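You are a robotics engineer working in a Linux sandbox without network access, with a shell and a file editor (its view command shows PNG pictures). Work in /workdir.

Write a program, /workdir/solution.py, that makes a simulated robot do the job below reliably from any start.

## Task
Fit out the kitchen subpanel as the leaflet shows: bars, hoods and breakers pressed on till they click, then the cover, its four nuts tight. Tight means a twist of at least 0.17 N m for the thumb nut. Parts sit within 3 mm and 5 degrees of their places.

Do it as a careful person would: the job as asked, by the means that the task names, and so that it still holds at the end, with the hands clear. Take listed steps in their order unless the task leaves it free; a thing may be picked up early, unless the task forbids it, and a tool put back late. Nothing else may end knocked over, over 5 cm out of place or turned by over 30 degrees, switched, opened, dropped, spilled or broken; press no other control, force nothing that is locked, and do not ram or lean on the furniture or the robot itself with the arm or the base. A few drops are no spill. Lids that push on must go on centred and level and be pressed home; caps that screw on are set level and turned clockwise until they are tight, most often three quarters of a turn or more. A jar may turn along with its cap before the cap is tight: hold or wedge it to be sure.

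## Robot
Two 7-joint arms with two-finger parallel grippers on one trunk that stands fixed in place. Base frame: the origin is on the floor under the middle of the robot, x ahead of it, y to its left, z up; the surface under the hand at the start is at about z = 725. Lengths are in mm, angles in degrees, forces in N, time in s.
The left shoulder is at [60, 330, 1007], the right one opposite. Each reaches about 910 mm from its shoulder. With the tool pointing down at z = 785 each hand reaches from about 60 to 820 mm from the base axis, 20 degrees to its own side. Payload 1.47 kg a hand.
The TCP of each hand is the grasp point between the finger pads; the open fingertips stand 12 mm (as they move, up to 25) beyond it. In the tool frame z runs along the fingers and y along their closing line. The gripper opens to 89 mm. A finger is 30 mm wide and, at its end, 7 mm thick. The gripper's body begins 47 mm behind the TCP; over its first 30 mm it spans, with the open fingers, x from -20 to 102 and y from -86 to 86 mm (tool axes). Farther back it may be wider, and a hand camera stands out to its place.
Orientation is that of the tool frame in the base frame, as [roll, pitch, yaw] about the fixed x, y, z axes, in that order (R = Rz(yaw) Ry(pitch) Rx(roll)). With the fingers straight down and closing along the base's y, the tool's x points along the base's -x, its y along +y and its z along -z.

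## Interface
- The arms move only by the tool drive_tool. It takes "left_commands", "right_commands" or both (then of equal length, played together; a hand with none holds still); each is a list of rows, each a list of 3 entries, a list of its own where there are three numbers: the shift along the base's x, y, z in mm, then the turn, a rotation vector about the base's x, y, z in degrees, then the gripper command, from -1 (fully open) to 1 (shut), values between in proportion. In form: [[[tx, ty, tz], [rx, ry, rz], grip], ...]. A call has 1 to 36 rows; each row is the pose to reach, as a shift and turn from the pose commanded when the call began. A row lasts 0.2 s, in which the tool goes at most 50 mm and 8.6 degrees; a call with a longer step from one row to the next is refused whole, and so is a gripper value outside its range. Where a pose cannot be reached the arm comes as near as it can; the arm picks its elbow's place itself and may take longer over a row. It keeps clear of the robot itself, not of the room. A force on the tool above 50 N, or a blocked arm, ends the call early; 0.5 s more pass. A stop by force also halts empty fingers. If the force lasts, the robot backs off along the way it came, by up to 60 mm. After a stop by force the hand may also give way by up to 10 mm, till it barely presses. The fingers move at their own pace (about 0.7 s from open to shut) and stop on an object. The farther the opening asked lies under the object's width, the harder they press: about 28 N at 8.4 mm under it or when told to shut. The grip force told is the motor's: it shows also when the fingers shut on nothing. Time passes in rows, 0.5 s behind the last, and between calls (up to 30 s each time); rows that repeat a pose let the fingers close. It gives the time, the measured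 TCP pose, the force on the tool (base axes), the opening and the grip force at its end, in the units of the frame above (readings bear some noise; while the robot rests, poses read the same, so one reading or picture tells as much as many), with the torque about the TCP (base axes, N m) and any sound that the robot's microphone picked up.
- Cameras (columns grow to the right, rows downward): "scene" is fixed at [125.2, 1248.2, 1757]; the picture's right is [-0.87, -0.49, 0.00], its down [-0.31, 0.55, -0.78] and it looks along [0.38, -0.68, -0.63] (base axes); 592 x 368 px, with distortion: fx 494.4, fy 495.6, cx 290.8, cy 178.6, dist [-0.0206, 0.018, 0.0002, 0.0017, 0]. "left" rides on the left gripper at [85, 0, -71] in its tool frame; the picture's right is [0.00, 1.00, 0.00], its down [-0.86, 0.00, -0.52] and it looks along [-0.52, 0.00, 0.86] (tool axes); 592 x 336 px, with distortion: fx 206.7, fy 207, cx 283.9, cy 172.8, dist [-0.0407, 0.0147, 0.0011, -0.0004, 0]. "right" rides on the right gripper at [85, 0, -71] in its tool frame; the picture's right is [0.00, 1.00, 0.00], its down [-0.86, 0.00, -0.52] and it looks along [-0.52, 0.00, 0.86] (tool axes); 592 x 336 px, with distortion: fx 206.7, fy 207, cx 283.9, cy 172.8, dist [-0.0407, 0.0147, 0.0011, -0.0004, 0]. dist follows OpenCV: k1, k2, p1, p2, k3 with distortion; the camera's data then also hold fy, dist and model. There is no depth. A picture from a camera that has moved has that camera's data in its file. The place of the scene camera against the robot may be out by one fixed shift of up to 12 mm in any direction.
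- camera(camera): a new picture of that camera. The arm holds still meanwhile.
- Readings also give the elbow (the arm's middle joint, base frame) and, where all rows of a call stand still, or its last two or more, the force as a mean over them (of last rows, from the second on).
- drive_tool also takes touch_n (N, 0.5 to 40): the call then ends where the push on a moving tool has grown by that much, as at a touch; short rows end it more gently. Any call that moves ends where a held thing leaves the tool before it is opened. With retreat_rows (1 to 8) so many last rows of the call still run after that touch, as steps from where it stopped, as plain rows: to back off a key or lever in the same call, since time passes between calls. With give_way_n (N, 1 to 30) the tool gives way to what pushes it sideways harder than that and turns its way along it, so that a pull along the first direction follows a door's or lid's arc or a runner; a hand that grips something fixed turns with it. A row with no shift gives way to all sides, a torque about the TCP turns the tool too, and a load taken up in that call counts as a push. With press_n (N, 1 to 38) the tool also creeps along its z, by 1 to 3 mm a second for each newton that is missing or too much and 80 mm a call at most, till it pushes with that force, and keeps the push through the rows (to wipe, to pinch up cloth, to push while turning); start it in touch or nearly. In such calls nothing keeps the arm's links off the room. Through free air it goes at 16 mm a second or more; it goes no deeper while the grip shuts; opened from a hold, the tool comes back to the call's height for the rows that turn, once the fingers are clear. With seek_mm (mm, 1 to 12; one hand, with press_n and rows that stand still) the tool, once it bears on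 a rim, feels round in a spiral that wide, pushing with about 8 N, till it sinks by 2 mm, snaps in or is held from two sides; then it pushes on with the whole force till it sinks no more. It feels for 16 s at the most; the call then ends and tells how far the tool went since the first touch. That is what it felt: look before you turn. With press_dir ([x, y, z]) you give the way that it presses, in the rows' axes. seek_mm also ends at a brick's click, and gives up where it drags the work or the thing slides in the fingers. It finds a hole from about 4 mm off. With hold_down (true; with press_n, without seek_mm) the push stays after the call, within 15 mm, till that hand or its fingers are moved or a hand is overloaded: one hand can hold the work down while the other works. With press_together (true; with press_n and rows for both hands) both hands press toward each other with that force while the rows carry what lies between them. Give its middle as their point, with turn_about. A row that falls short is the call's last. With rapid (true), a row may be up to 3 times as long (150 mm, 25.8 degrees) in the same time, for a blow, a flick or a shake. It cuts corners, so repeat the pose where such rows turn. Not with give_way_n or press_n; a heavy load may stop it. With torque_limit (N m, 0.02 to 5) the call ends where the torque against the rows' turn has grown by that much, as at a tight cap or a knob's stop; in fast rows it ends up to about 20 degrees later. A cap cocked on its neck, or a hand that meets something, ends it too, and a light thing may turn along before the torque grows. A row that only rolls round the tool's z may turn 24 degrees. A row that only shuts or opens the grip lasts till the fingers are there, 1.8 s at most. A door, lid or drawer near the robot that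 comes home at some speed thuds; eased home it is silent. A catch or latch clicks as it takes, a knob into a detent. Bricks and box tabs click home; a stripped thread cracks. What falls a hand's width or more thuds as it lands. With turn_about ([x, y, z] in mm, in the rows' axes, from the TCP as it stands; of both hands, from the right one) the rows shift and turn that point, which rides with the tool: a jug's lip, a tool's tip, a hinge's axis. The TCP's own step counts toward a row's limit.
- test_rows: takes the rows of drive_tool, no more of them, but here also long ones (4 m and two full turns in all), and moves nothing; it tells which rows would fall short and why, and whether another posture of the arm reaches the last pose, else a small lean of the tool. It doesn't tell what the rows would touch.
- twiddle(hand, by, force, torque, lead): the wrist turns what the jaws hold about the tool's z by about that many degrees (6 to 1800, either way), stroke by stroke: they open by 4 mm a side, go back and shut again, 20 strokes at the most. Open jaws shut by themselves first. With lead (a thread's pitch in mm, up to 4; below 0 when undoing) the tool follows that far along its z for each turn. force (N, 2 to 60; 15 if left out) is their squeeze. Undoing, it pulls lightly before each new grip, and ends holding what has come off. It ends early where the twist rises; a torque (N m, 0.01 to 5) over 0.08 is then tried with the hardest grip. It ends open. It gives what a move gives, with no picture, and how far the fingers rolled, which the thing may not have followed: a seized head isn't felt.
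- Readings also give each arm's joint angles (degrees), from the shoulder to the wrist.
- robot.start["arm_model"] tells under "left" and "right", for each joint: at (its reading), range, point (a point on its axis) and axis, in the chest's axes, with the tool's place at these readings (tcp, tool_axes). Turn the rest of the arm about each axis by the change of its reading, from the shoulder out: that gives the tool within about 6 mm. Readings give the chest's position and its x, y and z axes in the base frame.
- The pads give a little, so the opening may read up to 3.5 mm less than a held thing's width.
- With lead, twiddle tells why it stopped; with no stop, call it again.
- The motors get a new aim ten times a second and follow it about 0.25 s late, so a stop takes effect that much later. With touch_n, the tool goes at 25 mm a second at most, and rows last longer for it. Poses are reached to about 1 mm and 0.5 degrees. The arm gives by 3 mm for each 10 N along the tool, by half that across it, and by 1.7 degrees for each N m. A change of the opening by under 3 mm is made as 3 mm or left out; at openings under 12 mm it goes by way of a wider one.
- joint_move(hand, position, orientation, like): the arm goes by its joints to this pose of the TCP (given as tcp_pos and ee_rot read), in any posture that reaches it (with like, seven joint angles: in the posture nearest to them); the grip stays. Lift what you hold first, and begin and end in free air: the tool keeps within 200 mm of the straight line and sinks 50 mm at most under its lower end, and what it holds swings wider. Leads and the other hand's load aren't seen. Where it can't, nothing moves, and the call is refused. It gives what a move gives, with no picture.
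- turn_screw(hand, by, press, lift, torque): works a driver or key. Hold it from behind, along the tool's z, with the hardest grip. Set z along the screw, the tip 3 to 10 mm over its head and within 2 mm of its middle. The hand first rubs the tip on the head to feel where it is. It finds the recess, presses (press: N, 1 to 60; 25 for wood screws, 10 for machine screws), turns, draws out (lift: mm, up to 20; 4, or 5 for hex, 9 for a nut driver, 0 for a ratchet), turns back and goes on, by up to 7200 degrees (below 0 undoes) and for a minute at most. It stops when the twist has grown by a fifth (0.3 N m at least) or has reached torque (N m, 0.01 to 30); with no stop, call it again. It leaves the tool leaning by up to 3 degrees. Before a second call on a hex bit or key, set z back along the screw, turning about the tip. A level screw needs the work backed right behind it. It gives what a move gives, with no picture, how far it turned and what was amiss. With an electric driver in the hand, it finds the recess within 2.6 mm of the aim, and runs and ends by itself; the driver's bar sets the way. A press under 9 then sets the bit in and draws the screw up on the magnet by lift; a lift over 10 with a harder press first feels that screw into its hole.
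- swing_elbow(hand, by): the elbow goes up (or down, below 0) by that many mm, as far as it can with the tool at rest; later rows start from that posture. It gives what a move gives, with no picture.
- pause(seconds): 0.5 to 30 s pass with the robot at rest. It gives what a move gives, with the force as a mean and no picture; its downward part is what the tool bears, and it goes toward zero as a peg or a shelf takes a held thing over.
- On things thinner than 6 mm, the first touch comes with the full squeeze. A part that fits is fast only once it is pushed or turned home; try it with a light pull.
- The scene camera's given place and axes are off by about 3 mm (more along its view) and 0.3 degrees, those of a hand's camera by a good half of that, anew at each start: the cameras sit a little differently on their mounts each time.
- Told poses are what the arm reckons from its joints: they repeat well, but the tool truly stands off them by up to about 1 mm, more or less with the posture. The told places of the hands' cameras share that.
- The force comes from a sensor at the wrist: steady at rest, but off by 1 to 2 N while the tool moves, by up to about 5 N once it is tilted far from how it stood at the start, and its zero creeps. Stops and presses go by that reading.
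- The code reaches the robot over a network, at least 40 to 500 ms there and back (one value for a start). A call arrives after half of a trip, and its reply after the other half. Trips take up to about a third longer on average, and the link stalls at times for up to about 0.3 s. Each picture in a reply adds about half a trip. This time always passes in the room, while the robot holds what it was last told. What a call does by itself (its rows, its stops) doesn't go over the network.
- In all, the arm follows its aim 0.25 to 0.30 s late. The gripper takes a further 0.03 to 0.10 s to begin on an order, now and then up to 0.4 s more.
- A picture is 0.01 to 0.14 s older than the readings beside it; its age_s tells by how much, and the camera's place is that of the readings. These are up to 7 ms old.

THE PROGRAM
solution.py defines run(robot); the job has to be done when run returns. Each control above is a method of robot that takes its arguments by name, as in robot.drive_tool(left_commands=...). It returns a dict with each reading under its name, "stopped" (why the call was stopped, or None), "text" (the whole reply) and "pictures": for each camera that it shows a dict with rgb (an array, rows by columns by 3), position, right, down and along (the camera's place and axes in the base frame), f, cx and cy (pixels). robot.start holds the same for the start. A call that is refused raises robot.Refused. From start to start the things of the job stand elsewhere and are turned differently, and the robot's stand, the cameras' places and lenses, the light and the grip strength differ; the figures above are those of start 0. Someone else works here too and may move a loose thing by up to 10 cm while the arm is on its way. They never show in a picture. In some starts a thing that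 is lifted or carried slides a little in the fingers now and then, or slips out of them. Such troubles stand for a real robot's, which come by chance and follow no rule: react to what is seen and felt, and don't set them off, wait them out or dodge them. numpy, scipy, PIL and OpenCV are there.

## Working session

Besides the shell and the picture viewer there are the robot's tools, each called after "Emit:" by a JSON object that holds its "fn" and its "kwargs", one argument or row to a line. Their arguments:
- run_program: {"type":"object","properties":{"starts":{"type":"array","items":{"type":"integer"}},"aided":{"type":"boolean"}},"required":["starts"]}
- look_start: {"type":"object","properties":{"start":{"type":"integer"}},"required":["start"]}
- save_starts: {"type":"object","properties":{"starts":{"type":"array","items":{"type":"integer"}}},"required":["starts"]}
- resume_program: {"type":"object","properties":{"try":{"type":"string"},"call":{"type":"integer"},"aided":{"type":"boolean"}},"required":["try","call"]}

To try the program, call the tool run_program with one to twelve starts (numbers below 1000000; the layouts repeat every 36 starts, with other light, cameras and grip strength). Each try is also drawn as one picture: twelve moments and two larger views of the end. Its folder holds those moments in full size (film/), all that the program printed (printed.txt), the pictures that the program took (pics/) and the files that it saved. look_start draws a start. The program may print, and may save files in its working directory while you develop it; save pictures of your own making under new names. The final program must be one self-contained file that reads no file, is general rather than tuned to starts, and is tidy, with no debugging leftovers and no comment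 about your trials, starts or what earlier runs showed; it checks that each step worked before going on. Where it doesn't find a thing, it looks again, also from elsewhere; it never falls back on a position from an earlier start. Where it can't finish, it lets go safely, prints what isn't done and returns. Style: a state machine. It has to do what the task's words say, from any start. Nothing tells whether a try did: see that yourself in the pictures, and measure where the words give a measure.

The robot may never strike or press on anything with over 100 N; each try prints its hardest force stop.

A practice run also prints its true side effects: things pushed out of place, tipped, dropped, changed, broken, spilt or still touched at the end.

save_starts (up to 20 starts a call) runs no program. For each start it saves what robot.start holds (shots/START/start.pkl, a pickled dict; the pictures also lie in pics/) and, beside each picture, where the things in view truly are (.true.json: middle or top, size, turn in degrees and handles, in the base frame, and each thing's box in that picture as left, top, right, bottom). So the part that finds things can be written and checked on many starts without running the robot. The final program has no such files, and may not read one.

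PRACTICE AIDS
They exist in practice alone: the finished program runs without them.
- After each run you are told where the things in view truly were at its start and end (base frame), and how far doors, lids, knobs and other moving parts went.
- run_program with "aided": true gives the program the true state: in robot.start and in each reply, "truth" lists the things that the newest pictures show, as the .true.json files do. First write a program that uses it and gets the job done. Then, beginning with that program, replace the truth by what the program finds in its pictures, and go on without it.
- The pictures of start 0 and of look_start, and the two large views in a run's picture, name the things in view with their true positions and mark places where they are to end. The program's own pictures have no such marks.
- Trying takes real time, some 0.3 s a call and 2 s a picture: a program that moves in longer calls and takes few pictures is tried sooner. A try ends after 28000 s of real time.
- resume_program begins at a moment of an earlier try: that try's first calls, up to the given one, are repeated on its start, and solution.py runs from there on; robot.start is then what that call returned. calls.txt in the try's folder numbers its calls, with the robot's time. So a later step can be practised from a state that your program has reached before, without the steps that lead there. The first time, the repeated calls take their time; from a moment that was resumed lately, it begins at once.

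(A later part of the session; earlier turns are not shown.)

```bash
cd /workdir; cat src/p4*.py src/p5*.py
```

```text
# ---------------------------------------------------------------- the hands

CARRY_HEIGHT = BENCH + 100
PLAY = 12


class Setback(Exception):
    """A step did not work: the hands withdraw and the bench is surveyed anew."""


def upright_tool(at, camera_side=0.0, lean=0.0):
    """The tool pointing down with its camera toward a heading, and leaning toward the camera."""
    return shift(at) @ spin(camera_side) @ frame((180, 0, 0)) @ frame((0, lean, 0))


def subdivided(poses, step=40.0, turn=7.5):
    """Poses along a path, after its first, that are no farther apart than a step and a turn."""
    poses = np.asarray(poses)
    turns = turn_of(poses[1:] @ inverse(poses[:-1]))
    shifts = np.diff(poses[:, :3, 3], axis=0)
    lengths = np.maximum(norm(shifts, axis=1) / step, norm(turns, axis=1) / turn) + 1e-6
    marks = np.append(0, lengths.cumsum())
    along = np.interp(np.linspace(0, marks[-1], int(marks[-1]) + 2)[1:], marks, np.arange(len(marks)))
    index = np.minimum(along.astype(int), len(turns) - 1)
    part = (along - index)[:, None]
    result = frame(turns[index] * part) @ poses[index]
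    result[:, :3, 3] = poses[index, :3, 3] + shifts[index] * part
    return result


class Hand:
    """One arm with its gripper and camera. Both hands share the robot's latest readings."""

    def __init__(self, robot, name, readings):
        self.robot, self.name, self.readings = robot, name, readings
        self.side = 1 if name == "left" else -1
        self.shoulder = np.add(readings["chest position"], (60, self.side * 330, 0))
        self.home = upright_tool((400, 40 + self.side * 540, 940))
        self.other = self.load = self.grasp = self.wood = None
        self.command, self.clicks, self.offset = -1.0, 0, np.zeros(3)

    def reading(self, name):
        return np.array(self.readings[f"{self.name}_{name}"], float)

    @property
    def pose(self):
        pose = shift(self.reading("tcp_pos"))
        pose[:3, :3] = Rotation.from_euler("xyz", self.reading("ee_rot"), degrees=True).as_matrix()
        return pose

    @property
    def body(self):
        """The boxes of the hand and its load, in the tool frame."""
        load = self.load.shape.boxes.at(inverse(self.grasp.pose)) if self.load else Boxes()
        return gripper(self.reading("opening")) + load

    def call(self, control, **arguments):
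        reply = getattr(self.robot, control)(**arguments)
        self.readings.update(reply)
        self.clicks += any(sound in str(reply.get("heard")) for sound in ("snap", "click"))
        if self.load:
            self.load.pose = self.pose @ inverse(self.grasp.pose)
        return reply

    def hold(self, thing, grasp):
        self.load, self.grasp = thing, grasp
        thing.pose = self.pose @ inverse(grasp.pose)

    def holds(self, width):
        return -4.5 < self.reading("opening") - width < 3

    # The arm is reckoned as lying in the plane of its shoulder and the tool's axis.

    def outward(self, at, axis):
        line = at - self.shoulder
        return line - (line * axis).sum(-1, keepdims=True) * axis

    def roll(self, tools):
        outward = self.outward(tools[..., :3, 3], tools[..., :3, 2])
        return -heading(np.einsum("...i,...ij->...j", outward, tools[..., :3, :3]))

    def strain(self, tools):
        """How awkward the tool's poses are for the arm; infinite out of reach."""
        at, axis = tools[..., :3, 3], tools[..., :3, 2]
        across, along = norm(self.outward(at, axis), axis=-1), ((at - self.shoulder) * axis).sum(-1)
        wrist, roll, tilt = np.hypot(across - 76, along - 247), np.abs(self.roll(tools)), tilt_of(tools)
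        strain = 3 * ramp(wrist, 590, 636) ** 2 + 3 * ramp(wrist, 360, 260) ** 2 + 3 * ramp(across, 330, 170)
        strain += roll / 200 + 3 * ramp(roll + tilt / 2, 110, 165) + (tilt / 30) ** 2
        fine = (wrist < 636) & (wrist > 260) & (across > 170) & (roll + tilt / 2 < 165) & (tilt < 62)
        return np.where(fine, strain, np.inf)

    def between(self, start, goal):
        """Poses from one to the other, along which the wrist stays within its range."""
        part = np.linspace(0, 1, 25)[:, None]
        at, axis = ((1 - part) * start[:3, k] + part * goal[:3, k] for k in (3, 2))
        first = self.roll(start)
        if abs(first) > 140 and np.allclose(start, self.pose):
            wrist = self.reading("joint angles")[6]
            first = wrist + wrap(first - wrist)
        axis = unit(axis)
        return from_axes(unit(self.outward(at, axis)), axis, at) @ spin(np.linspace(first, self.roll(goal), 25))

    def route(self, start, goal, obstacles):
        """A path that rises over the things on the bench and keeps off the obstacles, as a list of legs."""
        body, middle = self.body, (start[:3, 3] + goal[:3, 3]) / 2
        needed = min(15, body.gap([start, goal], obstacles).min() - 1)
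        for detour in (None, (500, middle[1], middle[2]), (470, self.side * 330, 900)):
            stops = [start, goal]
            if detour is not None:
                stops[1:1] = [self.moved(start, detour), self.moved(goal, detour)]
            path = np.concatenate([self.between(first, second) for first, second in zip(stops, stops[1:])])
            path = raised(path, np.maximum(CARRY_HEIGHT - body.lowest(path), 0))
            if body.gap(path, obstacles).min() > needed:
                legs = [[start, path[0]], path, [path[-1], goal]]
                return [leg for leg in legs if not np.allclose(leg[0], leg[-1], atol=1e-3) or leg is path]
        raise Setback(f"no free way for the {self.name} hand")

    def moved(self, tool, at):
        """The tool at another place, with the same roll and lean."""
        return from_axes(unit(self.outward(np.array(at), tool[:3, 2])), tool[:3, 2], at) @ spin(self.roll(tool))

    def rows(self, start, poses):
        rows, last = [], np.zeros(3)
        for pose, turn in zip(poses, turn_of(poses @ inverse(start))):
            last = min(turn, turn - 360 * unit(turn), key=lambda vector: norm(vector - last))
            rows.append([(pose[:3, 3] - start[:3, 3]).tolist(), last.tolist(), self.command])
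        return {f"{self.name}_commands": rows}

    def can_reach(self, *goals):
        """Whether the robot says that the tool can go to these poses, one after the other."""
        stops = [self.pose, *goals]
        path = np.concatenate([self.between(first, second)[3::3] for first, second in zip(stops, stops[1:])])
        return f"{self.name} hand would fall short" not in self.robot.test_rows(**self.rows(stops[0], path))

    def drive(self, poses, **options):
        """Follows the poses; tells why it was stopped, if it was."""
        start = self.pose
        for first in range(0, len(poses), 36):
            stopped = self.call("drive_tool", **self.rows(start, poses[first:first + 36]), **options)["stopped"]
            if stopped:
                return stopped
            start = poses[first:first + 36][-1]
        return None

    def follow(self, legs, step=40.0, within=2.5):
        """Moves through free air, with a short rest at each corner, until it is close enough to the end."""
        goal = legs[-1][-1]
        poses = np.concatenate([np.concatenate([subdivided(leg, step), leg[-1:]]) for leg in legs])
        for _ in range(4):
            stopped = self.drive(poses)
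            error = max(norm(self.pose[:3, 3] - goal[:3, 3]), 2 * norm(turn_of(self.pose @ inverse(goal))))
            if stopped or error > 25:
                raise Setback(f"the {self.name} hand fell short: {stopped}")
            if error < within:
                break
            poses = subdivided([self.pose, goal])

    def move(self, goal, step=25.0, within=2.5):
        self.follow([[self.pose, goal]], step, within)

    def feel(self, goal, force=4.0):
        """Moves slowly, up to a touch; tells whether there was one."""
        return bool(self.drive(subdivided([self.pose, goal], 4.5), touch_n=force))

    def stay(self, rows=1, **options):
        return self.drive(np.tile(self.pose, (rows, 1, 1)), **options)

    def aim_fingers(self, opening):
        """Sets the opening that the fingers take on during the next move."""
        self.command = float(np.clip(1 - 2 * opening / FULLY_OPEN, -1, 1))

    def set_fingers(self, opening):
        self.aim_fingers(opening)
        self.stay()

    def let_go(self, play=PLAY):
        width, self.load = self.grasp.width, None
        self.set_fingers(width + play)

    def press(self, force):
        """Presses straight down until a click or up to the force, and eases off again."""
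        clicks, idle = self.clicks, self.reading("contact_force")
        for target in (min(force, 22), min(force, 36)):
            if self.clicks == clicks:
                self.stay(6, press_n=target, press_dir=[0, 0, -1], give_way_n=2)
        for _ in range(5):
            push = self.reading("contact_force")[2] - idle[2]
            if self.clicks > clicks or push > force - 2:
                break
            self.drive(np.tile(raised(self.pose, -0.2 * (force - push) - 0.2), (2, 1, 1)))
        self.ease(idle)

    def ease(self, idle=(0, 0, 0)):
        """Gives way until the tool bears no more than it does when idle."""
        for _ in range(6):
            force = self.reading("contact_force") - idle
            if norm(force) < 3:
                break
            self.drive(np.tile(shift(force * (0.15, 0.15, 0.3)) @ self.pose, (2, 1, 1)))

    def picture(self):
        return self.call("camera", camera=self.name)["pictures"][self.name]

    def view(self, picture, tool, hands):
        distance = (np.abs((inverse(hands.poses) @ np.append(picture["position"], 1))[:, :3]) - hands.halves).max(1)
        hands = Boxes(hands.poses[distance > 12], hands.halves[distance > 12])
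        return View(picture, tool[:3, :3] @ self.offset, hands, self.wood)

    def shoot(self):
        """A picture, with the tool's pose and the boxes of both hands at that moment."""
        picture = self.picture()
        return picture, self.pose, sum((gripper(hand.reading("opening")).at(hand.pose) for hand in (self, self.other)), Boxes())

    def look(self):
        return self.view(*self.shoot())


# ---------------------------------------------------------------- planning

EASY_REACH = 697
DROP = 11.5


@dataclass
class Plan:
    """A hand takes a thing by a grasp and brings it to a goal, perhaps by way of the other hand."""
    cost: float
    thing: Thing
    hand: Hand
    pose: np.ndarray
    grasp: Grasp
    goal: np.ndarray
    seat: tuple = None
    site: np.ndarray = None
    second: Grasp = None

    def tool_poses(self):
        """The poses that each hand has to reach."""
        if self.site is None:
            return {self.hand: [self.pose @ self.grasp.pose, self.goal @ self.grasp.pose]}
        taking = self.site @ self.second.pose
        return {self.hand: [self.pose @ self.grasp.pose, self.site @ self.grasp.pose],
                self.hand.other: [backed(taking, 130), taking, self.goal @ self.second.pose]}


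def crowding(tools, widths, obstacles):
    """A cost for the nearness of the open hand to the obstacles; infinite where it would touch them or the bench."""
    cost = np.full(len(tools), np.inf)
    for width in np.unique(widths):
        body = gripper(width, width + PLAY)
        index = np.flatnonzero((widths == width) & (body.lowest(tools) > BENCH + 2))
        gap = body.gap(tools[index], obstacles, 15)
        cost[index] = np.where(gap > 1, 16 / (np.abs(gap) + 2) - 0.9, np.inf)
    return cost


class Planner:
    """Finds the easiest way to get a part to its seat, or else nearer to that."""

    SITES = frame(grid([-15, 0, 15], [-20, 0], [-30, 0, 30])[:, None], grid([520], [-220, -110, 0, 110], [870])).reshape(-1, 4, 4)

    def __init__(self, job):
        self.job, self.hands, self.panel = job, job.hands, job.panel

    def obstacles(self, thing):
        return boxes_of(other for other in self.job.things if other is not thing)

    def ratings(self, places, grasps, obstacles, lift=0.0):
        """Cost of holding a thing, as an array over the hands, its places and the grasps."""
        tools = places[:, None] @ np.array([grasp.pose for grasp in grasps])
        widths = np.broadcast_to([grasp.width for grasp in grasps], tools.shape[:2])
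        cost = np.array([hand.strain(tools) for hand in self.hands]) + [grasp.cost for grasp in grasps]
        open_ones = np.isfinite(cost).any(0)
        near = crowding(tools[open_ones], widths[open_ones], obstacles)
        if lift:
            near = np.minimum(near, 8 + crowding(raised(tools[open_ones], lift), widths[open_ones], obstacles))
        cost[:, open_ones] += near
        for hand, tool in self.job.failures:
            alike = (norm(tools[..., :3, 3] - tool[:3, 3], axis=-1) < 15) & ((tools * tool)[..., :3, :3].sum((-1, -2)) > 2.9)
            cost[self.hands.index(hand)] += 4 * alike
        return cost

    def picks(self, thing):
        """The best pick of a thing by each hand and grasp: its cost, and the thing's pose among its like turns."""
        places = thing.pose @ thing.shape.turns
        cost = self.ratings(places, thing.shape.grasps, self.obstacles(thing))
        return cost.min(1), places[cost.argmin(1)]

    def fittings(self, shape, seat):
        """The same for holding a part in its seat."""
        places = self.panel.pose @ shift(seat) @ shape.turns
        fits = np.array([grasp.fits for grasp in shape.grasps])
        grasps = [grasp for grasp in shape.grasps if grasp.fits]
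        cost = np.full((2, len(places), len(fits)), np.inf)
        cost[..., fits] = self.ratings(places, grasps, boxes_of([self.panel, self.job.leaflet]), DROP * bool(shape.push))
        cost[..., fits] += [tilt_of(grasp.pose) / 10 for grasp in grasps]
        return cost.min(1), places[cost.argmin(1)]

    def first_in_reach(self, plans):
        for plan in sorted(plans, key=lambda plan: plan.cost)[:10]:
            short = [(hand, tools) for hand, tools in plan.tool_poses().items() if not hand.can_reach(*tools)]
            if not short:
                return plan
        return None

    def fit(self, shape, seat):
        """A plan that fits one of the parts of this shape, or that prepares for it."""
        fit_cost, goals = self.fittings(shape, seat)
        things = [thing for thing in self.job.loose if thing.shape is shape and thing.pose is not None]
        picks, plans = {thing: self.picks(thing) for thing in things}, []
        for thing, (cost, poses) in picks.items():
            total = cost + fit_cost
            for h, k in cheapest(total, 5):
                plans.append(Plan(total[h, k], thing, self.hands[h], poses[h, k], shape.grasps[k], goals[h, k], seat))
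        if 30 < shape.radius < 100 and min([plan.cost for plan in plans], default=np.inf) > fit_cost.min() + 8:
            for thing in sorted(things, key=lambda thing: picks[thing][0].min())[:2]:
                plans += self.hand_overs(thing, *picks[thing], fit_cost, goals, seat)
        takers = [hand for hand, cost in zip(self.hands, fit_cost.min(1)) if cost < fit_cost.min() + 4]
        return self.first_in_reach(plans) or self.set_aside(things, takers, True) or self.make_room(things)

    def hand_overs(self, thing, pick_cost, poses, fit_cost, goals, seat):
        grasps, plans = thing.shape.grasps, []
        for h, giver in enumerate(self.hands):
            firsts = np.array([k for k, in cheapest(pick_cost[h], 80)], int)
            for j, in cheapest(fit_cost[1 - h], 8):
                second = grasps[j]
                for k, gap in list(zip(*self.compatible(grasps, firsts, second)))[:12]:
                    sites = self.sites(thing.shape, giver, grasps[k], second)
                    cost = giver.strain(sites @ grasps[k].pose) + giver.other.strain(sites @ second.pose)
                    cost += 2 * (self.panel.shape.bounds.at(self.panel.pose).hide(1e4 * Z, sites[:, :3, 3] * (X + Y) + BENCH * Z))
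                    total = pick_cost[h, k] + fit_cost[1 - h, j] + cost.min() / 2 + 20 / gap
                    if np.isfinite(total):
                        plans.append(Plan(total, thing, giver, poses[h, k], grasps[k], goals[1 - h, j], seat,
                                          sites[cost.argmin()], second))
        return plans

    @staticmethod
    def compatible(grasps, firsts, second):
        """Those of the first grasps that leave room for the second hand to come and the first to go, with their gaps."""
        taker = gripper(second.width, second.width + PLAY).at(second.pose)
        poses, gaps = np.array([grasp.pose for grasp in grasps]), np.full(len(grasps), np.inf)
        widths = np.array([grasp.width for grasp in grasps])
        for coming, going in ((0, 0), (30, 0), (0, 30)):
            for width in np.unique(widths[firsts]):
                index = firsts[widths[firsts] == width]
                tools = shift(coming * second.pose[:3, 2]) @ backed(poses[index], going)
                gaps[index] = np.minimum(gaps[index], gripper(width, width + PLAY).gap(tools, taker, 12))
            firsts = firsts[gaps[firsts] > 4]
        return firsts, gaps[firsts]

    def sites(self, shape, giver, first, second):
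        """Poses of a part between the hands, with the two tools in a V."""
        own, other = first.pose[:3, 2], second.pose[:3, 2]
        up, left = -unit(own + other + 1e-3), unit(other - own + 1e-3) * giver.side
        return self.SITES @ inverse(from_axes(unit(np.cross(left, up)), up, shape.middle))

    def free_spots(self, thing):
        """Places on the bench with room for the thing, and a cost for each."""
        low, high = self.job.area
        radius = norm(np.sort(thing.shape.bounds.halves[0])[1:])
        spots = grid(*[np.arange(low[k] + radius + 10, high[k] - radius, 20) for k in (0, 1)], [BENCH + 5])
        post = Boxes(np.eye(4), (0, 0, 60))
        room = post.gap(shift(spots), self.obstacles(thing) + self.job.lane, radius + 60) - radius
        spots = spots[(room > 10) & ~self.job.taken(spots, radius)] * (X + Y)
        return spots, 60 / (post.gap(shift(spots + BENCH * Z), self.obstacles(thing), radius + 60) - radius + 1) - 1

    def set_aside(self, things, takers, improve=False, held_by=None):
        """A plan that puts one of the things down elsewhere, as well placed as can be for a hand that fits it."""
        plans = []
        for thing in things:
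            shape = thing.shape
            spots, spot_cost = self.free_spots(thing)
            spot_cost += norm(spots - thing.middle * (X + Y), axis=1) / 300
            rests = (spin(np.arange(0, 360, 30))[:, None] @ shape.rests).reshape(-1, 4, 4)
            places = shift(spots)[:, None] @ rests
            cost = spot_cost[:, None] + self.prospect(shape, places, takers)
            if improve:
                cost += 30 * (cost - spot_cost[:, None] > self.prospect(shape, thing.pose, takers) - 0.5)
            if held_by:
                picks = [(0, held_by, thing.pose, held_by.grasp)]
            else:
                pick_cost, poses = self.picks(thing)
                picks = [(pick_cost[h, k], self.hands[h], poses[h, k], shape.grasps[k]) for h, k in cheapest(pick_cost, 60)]
            obstacles = self.obstacles(thing)
            for first, hand, pose, grasp in picks:
                body = gripper(grasp.width, grasp.width + PLAY)
                usable = (body.lowest(rests @ grasp.pose) > BENCH + (-4 if held_by else 2)) & (tilt_of(rests @ grasp.pose) < 62)
                goals = places[:, usable]
                total = cost[:, usable] + hand.strain(goals @ grasp.pose) + first
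                best = tuple(np.array(cheapest(total, 12), int).reshape(-1, 2).T)
                total = total[best] + crowding(raised(goals[best] @ grasp.pose, 6), np.full(len(best[0]), grasp.width), obstacles)
                plans += [Plan(total[k], thing, hand, pose, grasp, goals[best][k]) for k, in cheapest(total, 1 + 4 * bool(held_by))]
        return self.first_in_reach(plans)

    def prospect(self, shape, poses, takers):
        """A rough cost of fitting a part that lies in these poses: lying down, it goes by the other hand."""
        middles, upright = poses[..., :2, :3] @ shape.middle + poses[..., :2, 3], poses[..., 2, 2]
        passed = (upright < 0.9) & (shape.radius > 30)
        distance = np.min([np.where(passed, norm(middles - hand.other.shoulder[:2], axis=-1),
                                    norm(middles - hand.shoulder[:2], axis=-1)) for hand in takers], 0)
        height = poses[..., 2, :3] @ shape.middle + poses[..., 2, 3] - BENCH
        return np.maximum(distance - 600, 0) / 12 + (1 - upright) * (3 if shape.radius > 30 else 12) + height / 15

    def make_room(self, things):
        """A plan that takes away a neighbour of things that no hand gets at."""
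        neighbours = [other for other in self.job.loose if other not in things and other.pose is not None
                      and other.shape.radius < 100 and other.shape.boxes.gap(other.pose, boxes_of(things), 60)[0] < 50]
        return self.set_aside(neighbours, self.hands)

    def shortfall(self, seats, moves):
        """How far the worst of the seats is out of easy reach after each move of the enclosure."""
        points = apply(self.panel.pose, seats)[:, :2] + moves[:, None, :2]
        return np.min([norm(points - hand.shoulder[:2], axis=2) for hand in self.hands], 0).max(1) - EASY_REACH

    def swept(self, move):
        return sum((ENCLOSURE.bounds.at(shift(move * part) @ self.panel.pose) for part in (0.15, 0.4, 0.7, 1)), Boxes())

    def pull(self, seats, later):
        """The best move of the enclosure that brings the seats into reach, and the things in its way."""
        moves = grid(np.arange(-170, 1, 10), steps(80, 10), [0])
        corners = ENCLOSURE.bounds.at(self.panel.pose).corners()[0, :, :2] + moves[:, None, :2]
        moves = moves[(corners.min(1) > self.job.area[0] - 10).all(1) & (corners.max(1) < self.job.area[1] + 10).all(1)]
        cost = norm(moves, axis=1) + 20 * np.maximum(self.shortfall(seats, moves), 0)
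        rest = self.shortfall(later, moves)
        cost += np.where(rest > 0, 30 + rest, 0)
        others, blocks = [thing for thing in self.job.things if thing is not self.panel and thing.pose is not None], []
        for thing in others:
            poses = shift(moves * np.linspace(0, 1, 6)[:, None, None]) @ self.panel.pose
            gaps = ENCLOSURE.bounds.gap(poses, boxes_of([thing])).reshape(6, -1)
            blocks.append(gaps.min(0) < np.minimum(gaps[0] - 1, 6))
            cost += blocks[-1] * (50 if thing.shape.radius < 100 else 300)
        best = cost.argmin()
        return moves[best], [thing for thing, block in zip(others, blocks) if block[best] and thing.shape.radius < 100]

    def wall_grip(self, move):
        """A plan that holds the enclosure by a long wall for that move."""
        grasps = [Grasp(upright_tool((x, y, 47 + fingertip(3)), turn), 3.0, abs(x) / 30)
                  for x in steps(80, 20) for y in (-103.6, 103.6) for turn in (0, 180)]
        places = np.array([self.panel.pose, shift(move) @ self.panel.pose])
        cost = self.ratings(places, grasps, self.obstacles(self.panel)).sum(1)
        return self.first_in_reach([Plan(cost[h, k], self.panel, self.hands[h], places[0], grasps[k], places[1])
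                                    for h, k in cheapest(cost, 6)])


def cheapest(costs, count):
    """Indices of the lowest finite costs."""
    order = np.argsort(costs, axis=None)[:count]
    return list(zip(*np.unravel_index(order[np.isfinite(costs.ravel()[order])], costs.shape)))
```

```bash
cd /workdir; cat src/p6*.py; cat dev/tail.py dev/build.py dev/sim.py
```

```text
# ---------------------------------------------------------------- the job

VIEWPOINTS = [
    {"right": [(415, -330), (665, -330), (665, -80), (415, -80)],
     "left": [(415, 660), (665, 660), (665, 420), (665, 170), (415, 170), (415, 420)]},
    {"right": [(540, -420), (740, -200), (540, -200), (540, 40)], "left": [(540, 540), (740, 300), (540, 300)]},
]
HELD = (4, 0.3, 4, 0.3, 4, 0.3)
SLIDES = grid(steps(9, 1.5), [0], steps(9, 1.5), [0], steps(12, 3), [0])
SEATED = 3.5
TWIST = 0.28
MOST_SETBACKS = 6
MOST_PLANS = 25


class Job:
    """The state machine: each state is a method that does its step and returns the next state."""

    def __init__(self, robot):
        self.refusal = robot.Refused
        readings = dict(robot.start)
        self.hands = [Hand(robot, name, readings) for name in HANDS]
        self.hands[0].other, self.hands[1].other = reversed(self.hands)
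        self.panel, self.leaflet = Thing(ENCLOSURE), Thing(LEAFLET)
        self.loose = [Thing(shape) for step in STEPS for shape, _ in step]
        self.steps = [list(step) for step in STEPS]
        self.area = self.plan = None
        self.lane, self.failures, self.blocked = Boxes(), [], []
        self.setbacks = self.plans = self.clicks = 0
        self.outdated = False

    def run(self):
        state = self.survey
        while state:
            state = self.step(state)

    def step(self, state):
        try:
            return state()
        except (Setback, self.refusal) as trouble:
            print(f"Setback in {state.__name__}: {trouble}")
            self.setbacks += 1
            if state in (self.give_up, self.finish):
                return None
            return self.recover if self.setbacks <= MOST_SETBACKS else self.give_up

    @property
    def things(self):
        return [self.panel, self.leaflet, *self.loose]

    @property
    def holder(self):
        return next((hand for hand in self.hands if hand.load), None)

    def taken(self, spots, radius):
        return (norm(spots[:, None, :2] - np.reshape(self.blocked, (-1, 2)), axis=2) < radius + 60).any(1)

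    # ---- moving and looking

    def travel(self, hand, goal):
        obstacles = boxes_of([self.leaflet]) + hand.other.body.at(hand.other.pose)
        hand.follow(hand.route(hand.pose, goal, obstacles), 25 if hand.load else 40)
        if hand.load and not hand.holds(hand.grasp.width):
            raise Setback(f"the {hand.load.shape.name} slipped out")

    def park(self, hand):
        if norm(hand.pose[:3, 3] - hand.home[:3, 3]) > 10:
            self.travel(hand, hand.home)

    def hover(self, hand, tool):
        """Brings the hand over a pose, clear of everything on the bench."""
        self.park(hand.other)
        self.travel(hand, raised(tool, max(CARRY_HEIGHT - hand.body.lowest(tool), 0)))

    def descend(self, hand, tool, within=0.6):
        """Lines the hand up over a pose and lowers it; gives the height left where something was in the way."""
        hand.move(raised(tool, hand.pose[2, 3] - tool[2, 3]), within=within)
        touched = hand.feel(tool)
        return hand.pose[2, 3] - tool[2, 3] if touched else 0.0

    def rise(self, hand):
        height = CARRY_HEIGHT - hand.body.lowest(hand.pose)
        if height > 1:
            hand.move(raised(hand.pose, height), within=10)

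    def relocate(self, thing, view):
        """Refines the pose of a thing on the bench; tells whether the view shows it about where it was."""
        others = [other for other in self.things if other is not thing]
        tries = level_moves(5, 1, steps(2, 1) * np.degrees(1.5 / thing.shape.radius))
        pose, met = align(thing.shape, thing.pose, [view], boxes_of(others, "cores"), LYING, tries=tries)
        gain, seen, _ = Matcher([view], boxes_of(others)).score(thing.shape, pose[None], [view])[:, 0]
        if met < 0.3 or gain < 0:
            return False
        thing.pose = pose
        return True

    def check_grasp(self, hand, view):
        """Measures how the load sits in the fingers."""
        part, tool = hand.load, hand.pose
        pose, met = align(part.shape, part.pose, [view], Boxes(), HELD, tool[:3, :3], SLIDES)
        if met < 0.25:
            raise Setback(f"the {part.shape.name} doesn't sit in the fingers as it should")
        hand.hold(part, replace(hand.grasp, pose=inverse(pose) @ tool))

    def check_panel(self, view):
        if not self.relocate(self.panel, view):
            raise Setback("the enclosure is not where it was")

    # ---- states

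    def survey(self):
        """Looks over the bench with both hands, and again from elsewhere while anything is missing."""
        views, self.outdated = [], False
        for viewpoints in VIEWPOINTS:
            for hand in self.hands[::-1]:
                self.park(hand.other)
                hand.aim_fingers(FULLY_OPEN)
                shots = []
                for x, y in viewpoints[hand.name]:
                    self.travel(hand, upright_tool((x, y, 945), 0, 31))
                    shots.append(hand.shoot())
                if hand.wood is None:
                    hand.offset = np.median([OpenFingers.camera_offset(picture, tool) for picture, tool, _ in shots], 0)
                    hand.wood = np.median([np.log(rgb[0] / rgb[2]) for rgb in (hand.view(*shot).bench + 5 for shot in shots)])
                views += [hand.view(*shot) for shot in shots]
            for thing in self.things:
                thing.pose = None
            detect(self.things, [], views)
            missing = [thing.shape.name for thing in self.things if thing.pose is None]
            if not missing:
                break
        if self.panel.pose is None or self.leaflet.pose is None:
            raise Setback("not found: " + ", ".join(missing))
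        if self.area is None:
            corners = boxes_of([self.panel, *self.loose]).corners().reshape(-1, 3)[:, :2]
            self.area = np.array([corners.min(0), corners.max(0)])
        self.blocked = []
        return self.choose

    def choose(self):
        """Plans the next move: a part toward its seat, or the enclosure into reach."""
        if not self.steps:
            return self.finish
        if self.outdated:
            return self.survey
        self.plans += 1
        if self.plans > MOST_PLANS:
            return self.give_up
        planner, step, stay = Planner(self), self.steps[0], np.zeros((1, 3))
        later = [seat for step in self.steps for _, seat in step]
        seats = later if step[0][0] is COVER else [seat for _, seat in step]
        self.lane = planner.swept(planner.pull(later, later)[0])
        self.plan = None
        if planner.shortfall(seats, stay)[0] > 8:
            move, in_the_way = planner.pull(seats, later)
            self.lane += planner.swept(move)
            if move.any():
                self.plan = planner.set_aside(in_the_way, self.hands) or planner.wall_grip(move)
        for shape, seat in step:
            self.plan = self.plan or planner.fit(shape, seat)
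        if not self.plan:
            raise Setback(f"no way to go on with the {step[0][0].name}")
        return self.pick

    def pick(self):
        plan = self.plan
        hand, thing, width = plan.hand, plan.thing, plan.grasp.width
        thing.pose = plan.pose
        if plan.seat:
            plan.goal = inverse(self.panel.pose) @ plan.goal
        if plan.seat and thing.shape is COVER:
            hand.aim_fingers(width + PLAY)
            self.hover(hand, self.panel.pose @ plan.goal @ plan.grasp.pose)
            self.check_panel(hand.look())
        hand.aim_fingers(width + PLAY)
        self.hover(hand, thing.pose @ plan.grasp.pose)
        if not self.relocate(thing, hand.look()):
            raise Setback(f"the {thing.shape.name} is not where it was")
        if norm(thing.middle - apply(plan.pose, thing.shape.middle)) > 4:
            return self.choose
        tool = thing.pose @ plan.grasp.pose
        self.failures.append((hand, tool))
        if self.descend(hand, tool, 1.0) > 3:
            raise Setback(f"something is in the way at the {thing.shape.name}")
        hand.set_fingers(0)
        if not hand.holds(width):
            hand.set_fingers(width + PLAY)
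            raise Setback(f"the fingers missed the {thing.shape.name}")
        self.failures.pop()
        hand.hold(thing, replace(plan.grasp, pose=inverse(thing.pose) @ hand.pose))
        if thing is self.panel:
            return self.pull
        return self.put_down if not plan.seat else self.insert if plan.site is None else self.hand_over

    def pull(self):
        hand = self.holder
        goal = shift((self.plan.goal - self.plan.pose)[:3, 3]) @ hand.pose
        hand.drive(subdivided([hand.pose, goal], 4.5), touch_n=30)
        hand.ease()
        hand.let_go()
        self.rise(hand)
        self.check_panel(hand.look())
        return self.choose

    def hand_over(self):
        plan, giver = self.plan, self.holder
        taker, part, width = giver.other, giver.load, plan.second.width
        self.travel(giver, plan.site @ giver.grasp.pose)
        self.check_grasp(giver, giver.look())
        taker.aim_fingers(width + PLAY)
        self.travel(taker, backed(part.pose @ plan.second.pose, 130))
        taker.move(backed(part.pose @ plan.second.pose, 60))
        try:
            tries = grid(steps(3, 1), steps(3, 1), steps(3, 1), [0], [0], [0])
            pose, met = align(part.shape, part.pose, [taker.look()], Boxes(), (2, 2, 2, 0.5, 1.5, 0.5), giver.pose[:3, :3], tries)
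            if met < 0.25:
                raise Setback(f"the {part.shape.name} is not seen in the other hand")
            tool = pose @ plan.second.pose
            taker.move(backed(tool, 45), within=1.0)
            if taker.feel(tool):
                raise Setback("the hands touched")
            taker.set_fingers(0)
            if not taker.holds(width):
                raise Setback(f"the fingers missed the {part.shape.name}")
        except Setback:
            taker.set_fingers(width + PLAY)
            taker.move(backed(taker.pose, 70), within=10)
            raise
        giver.let_go()
        taker.hold(part, plan.second)
        giver.move(backed(giver.pose, 110), within=10)
        return self.insert

    def put_down(self):
        hand = self.holder
        part, goal = hand.load, self.plan.goal
        self.hover(hand, goal @ hand.grasp.pose)
        if not self.outdated:
            self.check_grasp(hand, hand.look())
        if self.descend(hand, raised(goal @ hand.grasp.pose, -8), 1.5) > 16:
            self.blocked.append(part.middle[:2])
            raise Setback(f"something lies where the {part.shape.name} was to go")
        hand.ease()
        hand.let_go()
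        part.pose = shift((part.pose - goal)[:3, 3] * (X + Y)) @ goal
        self.rise(hand)
        return self.choose

    def insert(self):
        """Lowers the held part into its seat, feeling round for it where it catches."""
        hand, goal = self.holder, self.plan.goal
        part = hand.load
        heights = np.arange(4, 90, 2)
        near = part.shape.boxes.gap(raised(goal, heights), self.panel.shape.boxes, 4) < 3.5
        entry = heights[near].max(initial=4) + 4
        crowded = gripper(hand.grasp.width).gap(goal @ hand.grasp.pose, self.panel.shape.boxes)[0] < 0.5
        end = DROP * crowded

        def tool(height):
            return raised(self.panel.pose @ goal @ hand.grasp.pose, height)

        def height():
            return (inverse(self.panel.pose) @ part.pose)[2, 3] - goal[2, 3]

        def sight():
            view = hand.look()
            self.check_grasp(hand, view)
            if part.shape is not COVER:
                self.check_panel(view)

        self.hover(hand, tool(0))
        self.clicks = hand.clicks
        sight()
        if self.descend(hand, tool(entry), 1.5):
            raise Setback(f"something is in the way of the {part.shape.name}")
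        for _ in range(3):
            sight()
            idle = hand.reading("contact_force")
            self.descend(hand, tool(end or -2.5), 0.3)
            if height() > end + SEATED and not crowded:
                hand.stay(6, press_n=10, press_dir=[0, 0, -1], seek_mm=4)
            if height() < end + SEATED:
                hand.ease(idle)
                return self.screw if part.shape is NUT else self.lay if part.shape is COVER else self.push if crowded else self.press
            hand.move(raised(hand.pose, entry - height()), within=5)
        raise Setback(f"the {part.shape.name} doesn't go into its seat")

    def press(self):
        hand = self.holder
        if hand.clicks == self.clicks:
            hand.press(36)
        return self.push if hand.clicks == self.clicks else self.leave

    def push(self):
        """Presses the part home with the fingertips."""
        hand = self.holder
        part, (top, opening) = hand.load, hand.load.shape.push
        seat = self.panel.pose @ self.plan.goal
        side = 180 * (hand.grasp.pose[0, 0] < 0)
        tool = seat @ upright_tool((0, 0, top + fingertip(opening)), side)
        hand.let_go(10)
        hand.move(raised(hand.pose, 25), within=5)
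        hand.aim_fingers(opening)
        hand.move(raised(tool, 25), within=1.0)
        hand.feel(raised(tool, -3))
        hand.press(47)
        if hand.clicks == self.clicks:
            raise Setback(f"the {part.shape.name} doesn't click")
        return self.leave

    def lay(self):
        return self.leave

    def screw(self):
        hand = self.holder
        stud = apply(self.panel.pose, self.plan.seat)
        hand.let_go()
        tool = upright_tool(np.append(stud[:2], hand.pose[2, 3]), heading(hand.pose[:3, 0]))
        hand.move(tool, within=0.5)
        for _ in range(3):
            reply = hand.call("twiddle", hand=hand.name, by=1800, lead=1.0, torque=TWIST)
            if reply["stopped"]:
                break
        hand.aim_fingers(hand.reading("opening"))
        return self.leave

    def leave(self):
        plan = self.plan
        hand = plan.hand if plan.site is None else plan.hand.other
        if hand.load:
            hand.let_go()
        self.rise(hand)
        self.loose.remove(plan.thing)
        self.panel.shape = self.panel.shape.joined(plan.thing.shape, plan.seat)
        self.steps[0].remove((plan.thing.shape, plan.seat))
        self.steps = [step for step in self.steps if step]
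        self.setbacks = self.plans = 0
        return self.choose

    def recover(self):
        """Withdraws the hands and puts down what they hold, so that the bench can be surveyed again."""
        self.outdated = True
        for hand in self.hands:
            if hand.load and (hand.load is self.panel or not hand.holds(hand.grasp.width)):
                hand.let_go()
            self.rise(hand)
        hand = self.holder
        if not hand:
            return self.survey
        self.park(hand.other)
        self.plan = Planner(self).set_aside([hand.load], self.hands, held_by=hand)
        if not self.plan:
            raise Setback(f"no place to put the {hand.load.shape.name} down")
        return self.put_down

    def give_up(self):
        print("Not done:", ", ".join(shape.name for step in self.steps for shape, _ in step))
        hand = self.holder
        if hand:
            hand.feel(raised(hand.pose, BENCH - 3 - hand.body.lowest(hand.pose)))
            hand.let_go()
        return self.finish

    def finish(self):
        for hand in self.hands:
            self.park(hand)
        if not self.steps:
            print("The subpanel is fitted out.")
        return None


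def run(robot):
    Job(robot).run()


# ================= development only
import pickle, sys, os, time, traceback
np.set_printoptions(precision=1, suppress=True, linewidth=200)
LOG = None
def log(*a):
    print(*a, file=LOG or sys.stdout, flush=True)
class Proxy:
    def __init__(s, robot, n=0): s._r, s.n, s.start, s.Refused, s.last = robot, n, robot.start, robot.Refused, robot.start
    def __getattr__(s, name):
        def f(**kw):
            s.n += 1
            try: r = getattr(s._r, name)(**kw)
            except s.Refused as e: log(s.n, 'REFUSED', name, e); raise
            if name == 'test_rows':
                if 'every row' not in r['text']: log(s.n, 'test', r['text'][:260].replace('\n', ' | '))
                return r
            s.last = r
            if name == 'camera': return r
            h = kw.get('hand') or ('left' if 'left_commands' in kw else 'right'); rows = kw.get(h + '_commands', [])
            opt = {k: v for k, v in kw.items() if not k.endswith('commands') and k not in ('hand', 'press_dir')}
            extra = [l for l in r['text'].split('\n') if not l.startswith(('left', 'right', 'chest', 't:'))]
            log(f"{s.n} t{r['t']:.0f} {h[0]} {name[:5]}{len(rows)}", opt or '', np.array(r[h + '_tcp_pos']), 'F', np.array(r[h + '_contact_force']), 'T', r[h + '_ft_torque'], 'o', r[h + '_opening'], 'q', [int(q) for q in r[h + '_joint angles']], ' | '.join(extra))
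            return r
        return f
def _named(): return {k: v for k, v in globals().items() if isinstance(v, (type, Shape)) and (isinstance(v, Shape) or v.__module__ == Job.__module__)}
def dump(obj, path):
    ids = {id(v): k for k, v in _named().items()}
    class P(pickle.Pickler):
        def persistent_id(s, o): return 'ROBOT' if isinstance(o, Proxy) else 'REF' if isinstance(o, type) and o.__name__ == 'Refused' else ids.get(id(o))
    with open(path, 'wb') as f: P(f).dump(obj)
def load(path, robot=None):
    class U(pickle.Unpickler):
        def persistent_load(s, k): return robot if k == 'ROBOT' else getattr(robot, 'Refused', KeyError) if k == 'REF' else globals()[k]
    return U(open(path, 'rb')).load()
_align = align; STATE = {'n': 0, 'quiet': False, 'job': None}
TRUE = {'enclosure': 'subpanel enclosure', 'cover': 'panel cover', 'hood': 'lug hood', 'nut': 'thumb nut'}
def overlay(view, model, pose, blockers, Zm=2):
    im = cv2.resize((255 * (np.clip(view.rgb, 0, 255)[..., ::-1] / 255) ** .7).astype(np.uint8), None, fx=Zm, fy=Zm, interpolation=cv2.INTER_CUBIC)
    P = apply(pose, model.edges[0]); P = P[view.shows(P)]
    if len(P): P = P[~(blockers + view.hands + model.cores.at(pose)).hide(view.eye, P)]
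    for q in view.project(P): cv2.circle(im, tuple(np.round((q * Zm + (Zm - 1) / 2) * 16).astype(int)), 10, (0, 255, 0), -1, cv2.LINE_AA, 4)
    return im
def align(model, pose, views, blockers, spread, axes=np.eye(3), tries=None):
    new, met = _align(model, pose, views, blockers, spread, axes, tries)
    job = STATE['job']
    if job and tries is not None and isinstance(model, Shape):
        robot = job.hands[0].robot; STATE['n'] += 1; c = apply(new, model.middle)
        th = [t for t in robot.last.get('truth') or [] if t['name'] == TRUE.get(model.name, model.name)]
        e = min([c - t['centre'] for t in th], key=norm) if th else ''
        name = f"a{robot.n:04d}_{model.name.split()[0]}"
        log('   align', name, f'met {met:.2f}', 'moved', (c - apply(pose, model.middle)) @ axes, turn_of(new @ inverse(pose)) @ axes, 'err', e, f'yaw {heading(new[:3, 0]):.2f}')
        cv2.imwrite(name + '.jpg', overlay(views[0], model, new, blockers))
    return new, met
_shoot = Hand.shoot
def shoot(self):
    r = _shoot(self)
    if STATE['job']: dump(dict(shot=r, hand=self.name, offset=self.offset, wood=self.wood, truth=self.robot.last.get('truth'), things=[(t.shape.name, t.pose) for t in STATE['job'].things], steps=STATE['job'].steps), f's{self.robot.n:04d}.pkl')
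    return r
Hand.shoot = shoot
def describe(p):
    d = lambda T: f"{T[:3, 3]} tilt {tilt_of(T):.0f}"
    s = f"PLAN {p.thing.shape.name} {p.hand.name} cost {p.cost:.1f} w{p.grasp.width:.0f} at {d(p.pose @ p.grasp.pose)} up {p.pose[2, :3]} -> "
    if p.site is not None: s += f"HO {p.site[:3, 3]} g2 {p.second.pose[:3, 3]} "
    return s + f"{p.seat} {d(p.goal @ (p.second or p.grasp).pose)} up {p.goal[2, :3]}"
def run(robot):
    global LOG
    LOG = open('log.txt', 'w'); robot = Proxy(robot)
    if RESUME:
        robot.n = int(RESUME.split('j')[-1][:4]); job, name = load(RESUME, robot); state = getattr(job, name)
        job.hands[0].readings.update({k: v for k, v in robot.start.items()})
    else:
        job = Job(robot); state = job.survey
    STATE['job'] = job; t0 = time.time()
    import io, contextlib
    while state:
        if state.__name__ in STOP(job): break
        for k in ('pictures', 'truth', 'arm_model'): job.hands[0].readings.pop(k, None)
        job.panel.shape.__dict__.pop('skin', None) if job.panel.shape is not ENCLOSURE and False else None
        dump((job, state.__name__), f'j{robot.n:04d}_{state.__name__}.pkl')
        log(f'== {robot.n} {state.__name__} real {time.time() - t0:.0f} cpu {time.process_time():.0f}')
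        out = io.StringIO()
        try:
            with contextlib.redirect_stdout(out): nxt = job.step(state)
        except Exception:
            log(traceback.format_exc()); print(traceback.format_exc()[-700:]); break
        if out.getvalue(): log('!!', out.getvalue().strip()); print(robot.n, out.getvalue().strip()[:150])
        if state == job.choose and nxt == job.pick: log(describe(job.plan))
        if state == job.survey: log([(t.shape.name[:8], None if t.pose is None else t.middle.round().tolist()) for t in job.things], [h.offset for h in job.hands])
        state = nxt
    print('left:', sum(map(len, job.steps)), 't', robot.last.get('t'), 'real', round(time.time() - t0))
import sys
src=''.join(open(f'/workdir/src/p{k}.py').read() for k in range(1,7))
a=dict(x.split('=',1) for x in sys.argv[1:])
if 'final' not in a:
    src+=open('/workdir/dev/tail.py').read()+f"RESUME = {a.get('resume')!r}\nSTOP = lambda job: {a.get('stop','()')}\n"
open(a.get('out','/workdir/solution.py'),'w').write(src)
"""Offline dry run of the planner on detected layouts: moves are taken as done."""
import sys,pickle,time
exec(''.join(open(f'/workdir/src/p{k}.py').read() for k in range(1,7))+open('/workdir/dev/tail.py').read())
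class R:
    Refused=KeyError
    start={'chest position':[0,0,1007.],'left_tcp_pos':[400,580,940],'right_tcp_pos':[400,-500,940],'left_ee_rot':[180,0,0],'right_ee_rot':[180,0,0],'left_opening':50,'right_opening':50}
    def test_rows(s,**k): return {}
def layout(s,job):
    for t,(n,P) in zip(job.things,pickle.load(open(f'/tmp/det{s}.pkl','rb'))): t.pose=P
V='-v' in sys.argv
if __name__=='__main__':
  for s in [int(a) for a in sys.argv[1:] if a.isdigit()]:
    job=Job(R()); layout(s,job); t0=time.time(); out=[]
    c=boxes_of([job.panel,*job.loose]).corners().reshape(-1,3)[:,:2]; job.area=np.array([c.min(0),c.max(0)])
    while job.steps:
        try: st=job.choose()
        except Setback as e: out.append(f'FAIL {e}'); break
        if st!=job.pick: out.append('GIVEUP'); break
        p=job.plan
        if V: print(describe(p))
        n=p.thing.shape.name; n=''.join(w[0] for w in n.split()).upper()
        if p.seat:
            out.append(f"{n}{'' if p.site is None else '>'}{p.hand.name[0]}{p.cost:.0f}")
            job.loose.remove(p.thing); job.panel.shape=job.panel.shape.joined(p.thing.shape,p.seat); job.steps[0].remove((p.thing.shape,p.seat)); job.steps=[x for x in job.steps if x]; job.plans=0
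        else:
            out.append(f"[{n.lower()}{p.hand.name[0]}{p.cost:.0f}{(p.goal-p.pose)[:2,3].round() if p.thing is job.panel else ''}]"); p.thing.pose=p.goal
    print(s,f'{time.time()-t0:.0f}s',' '.join(out),flush=True)
```

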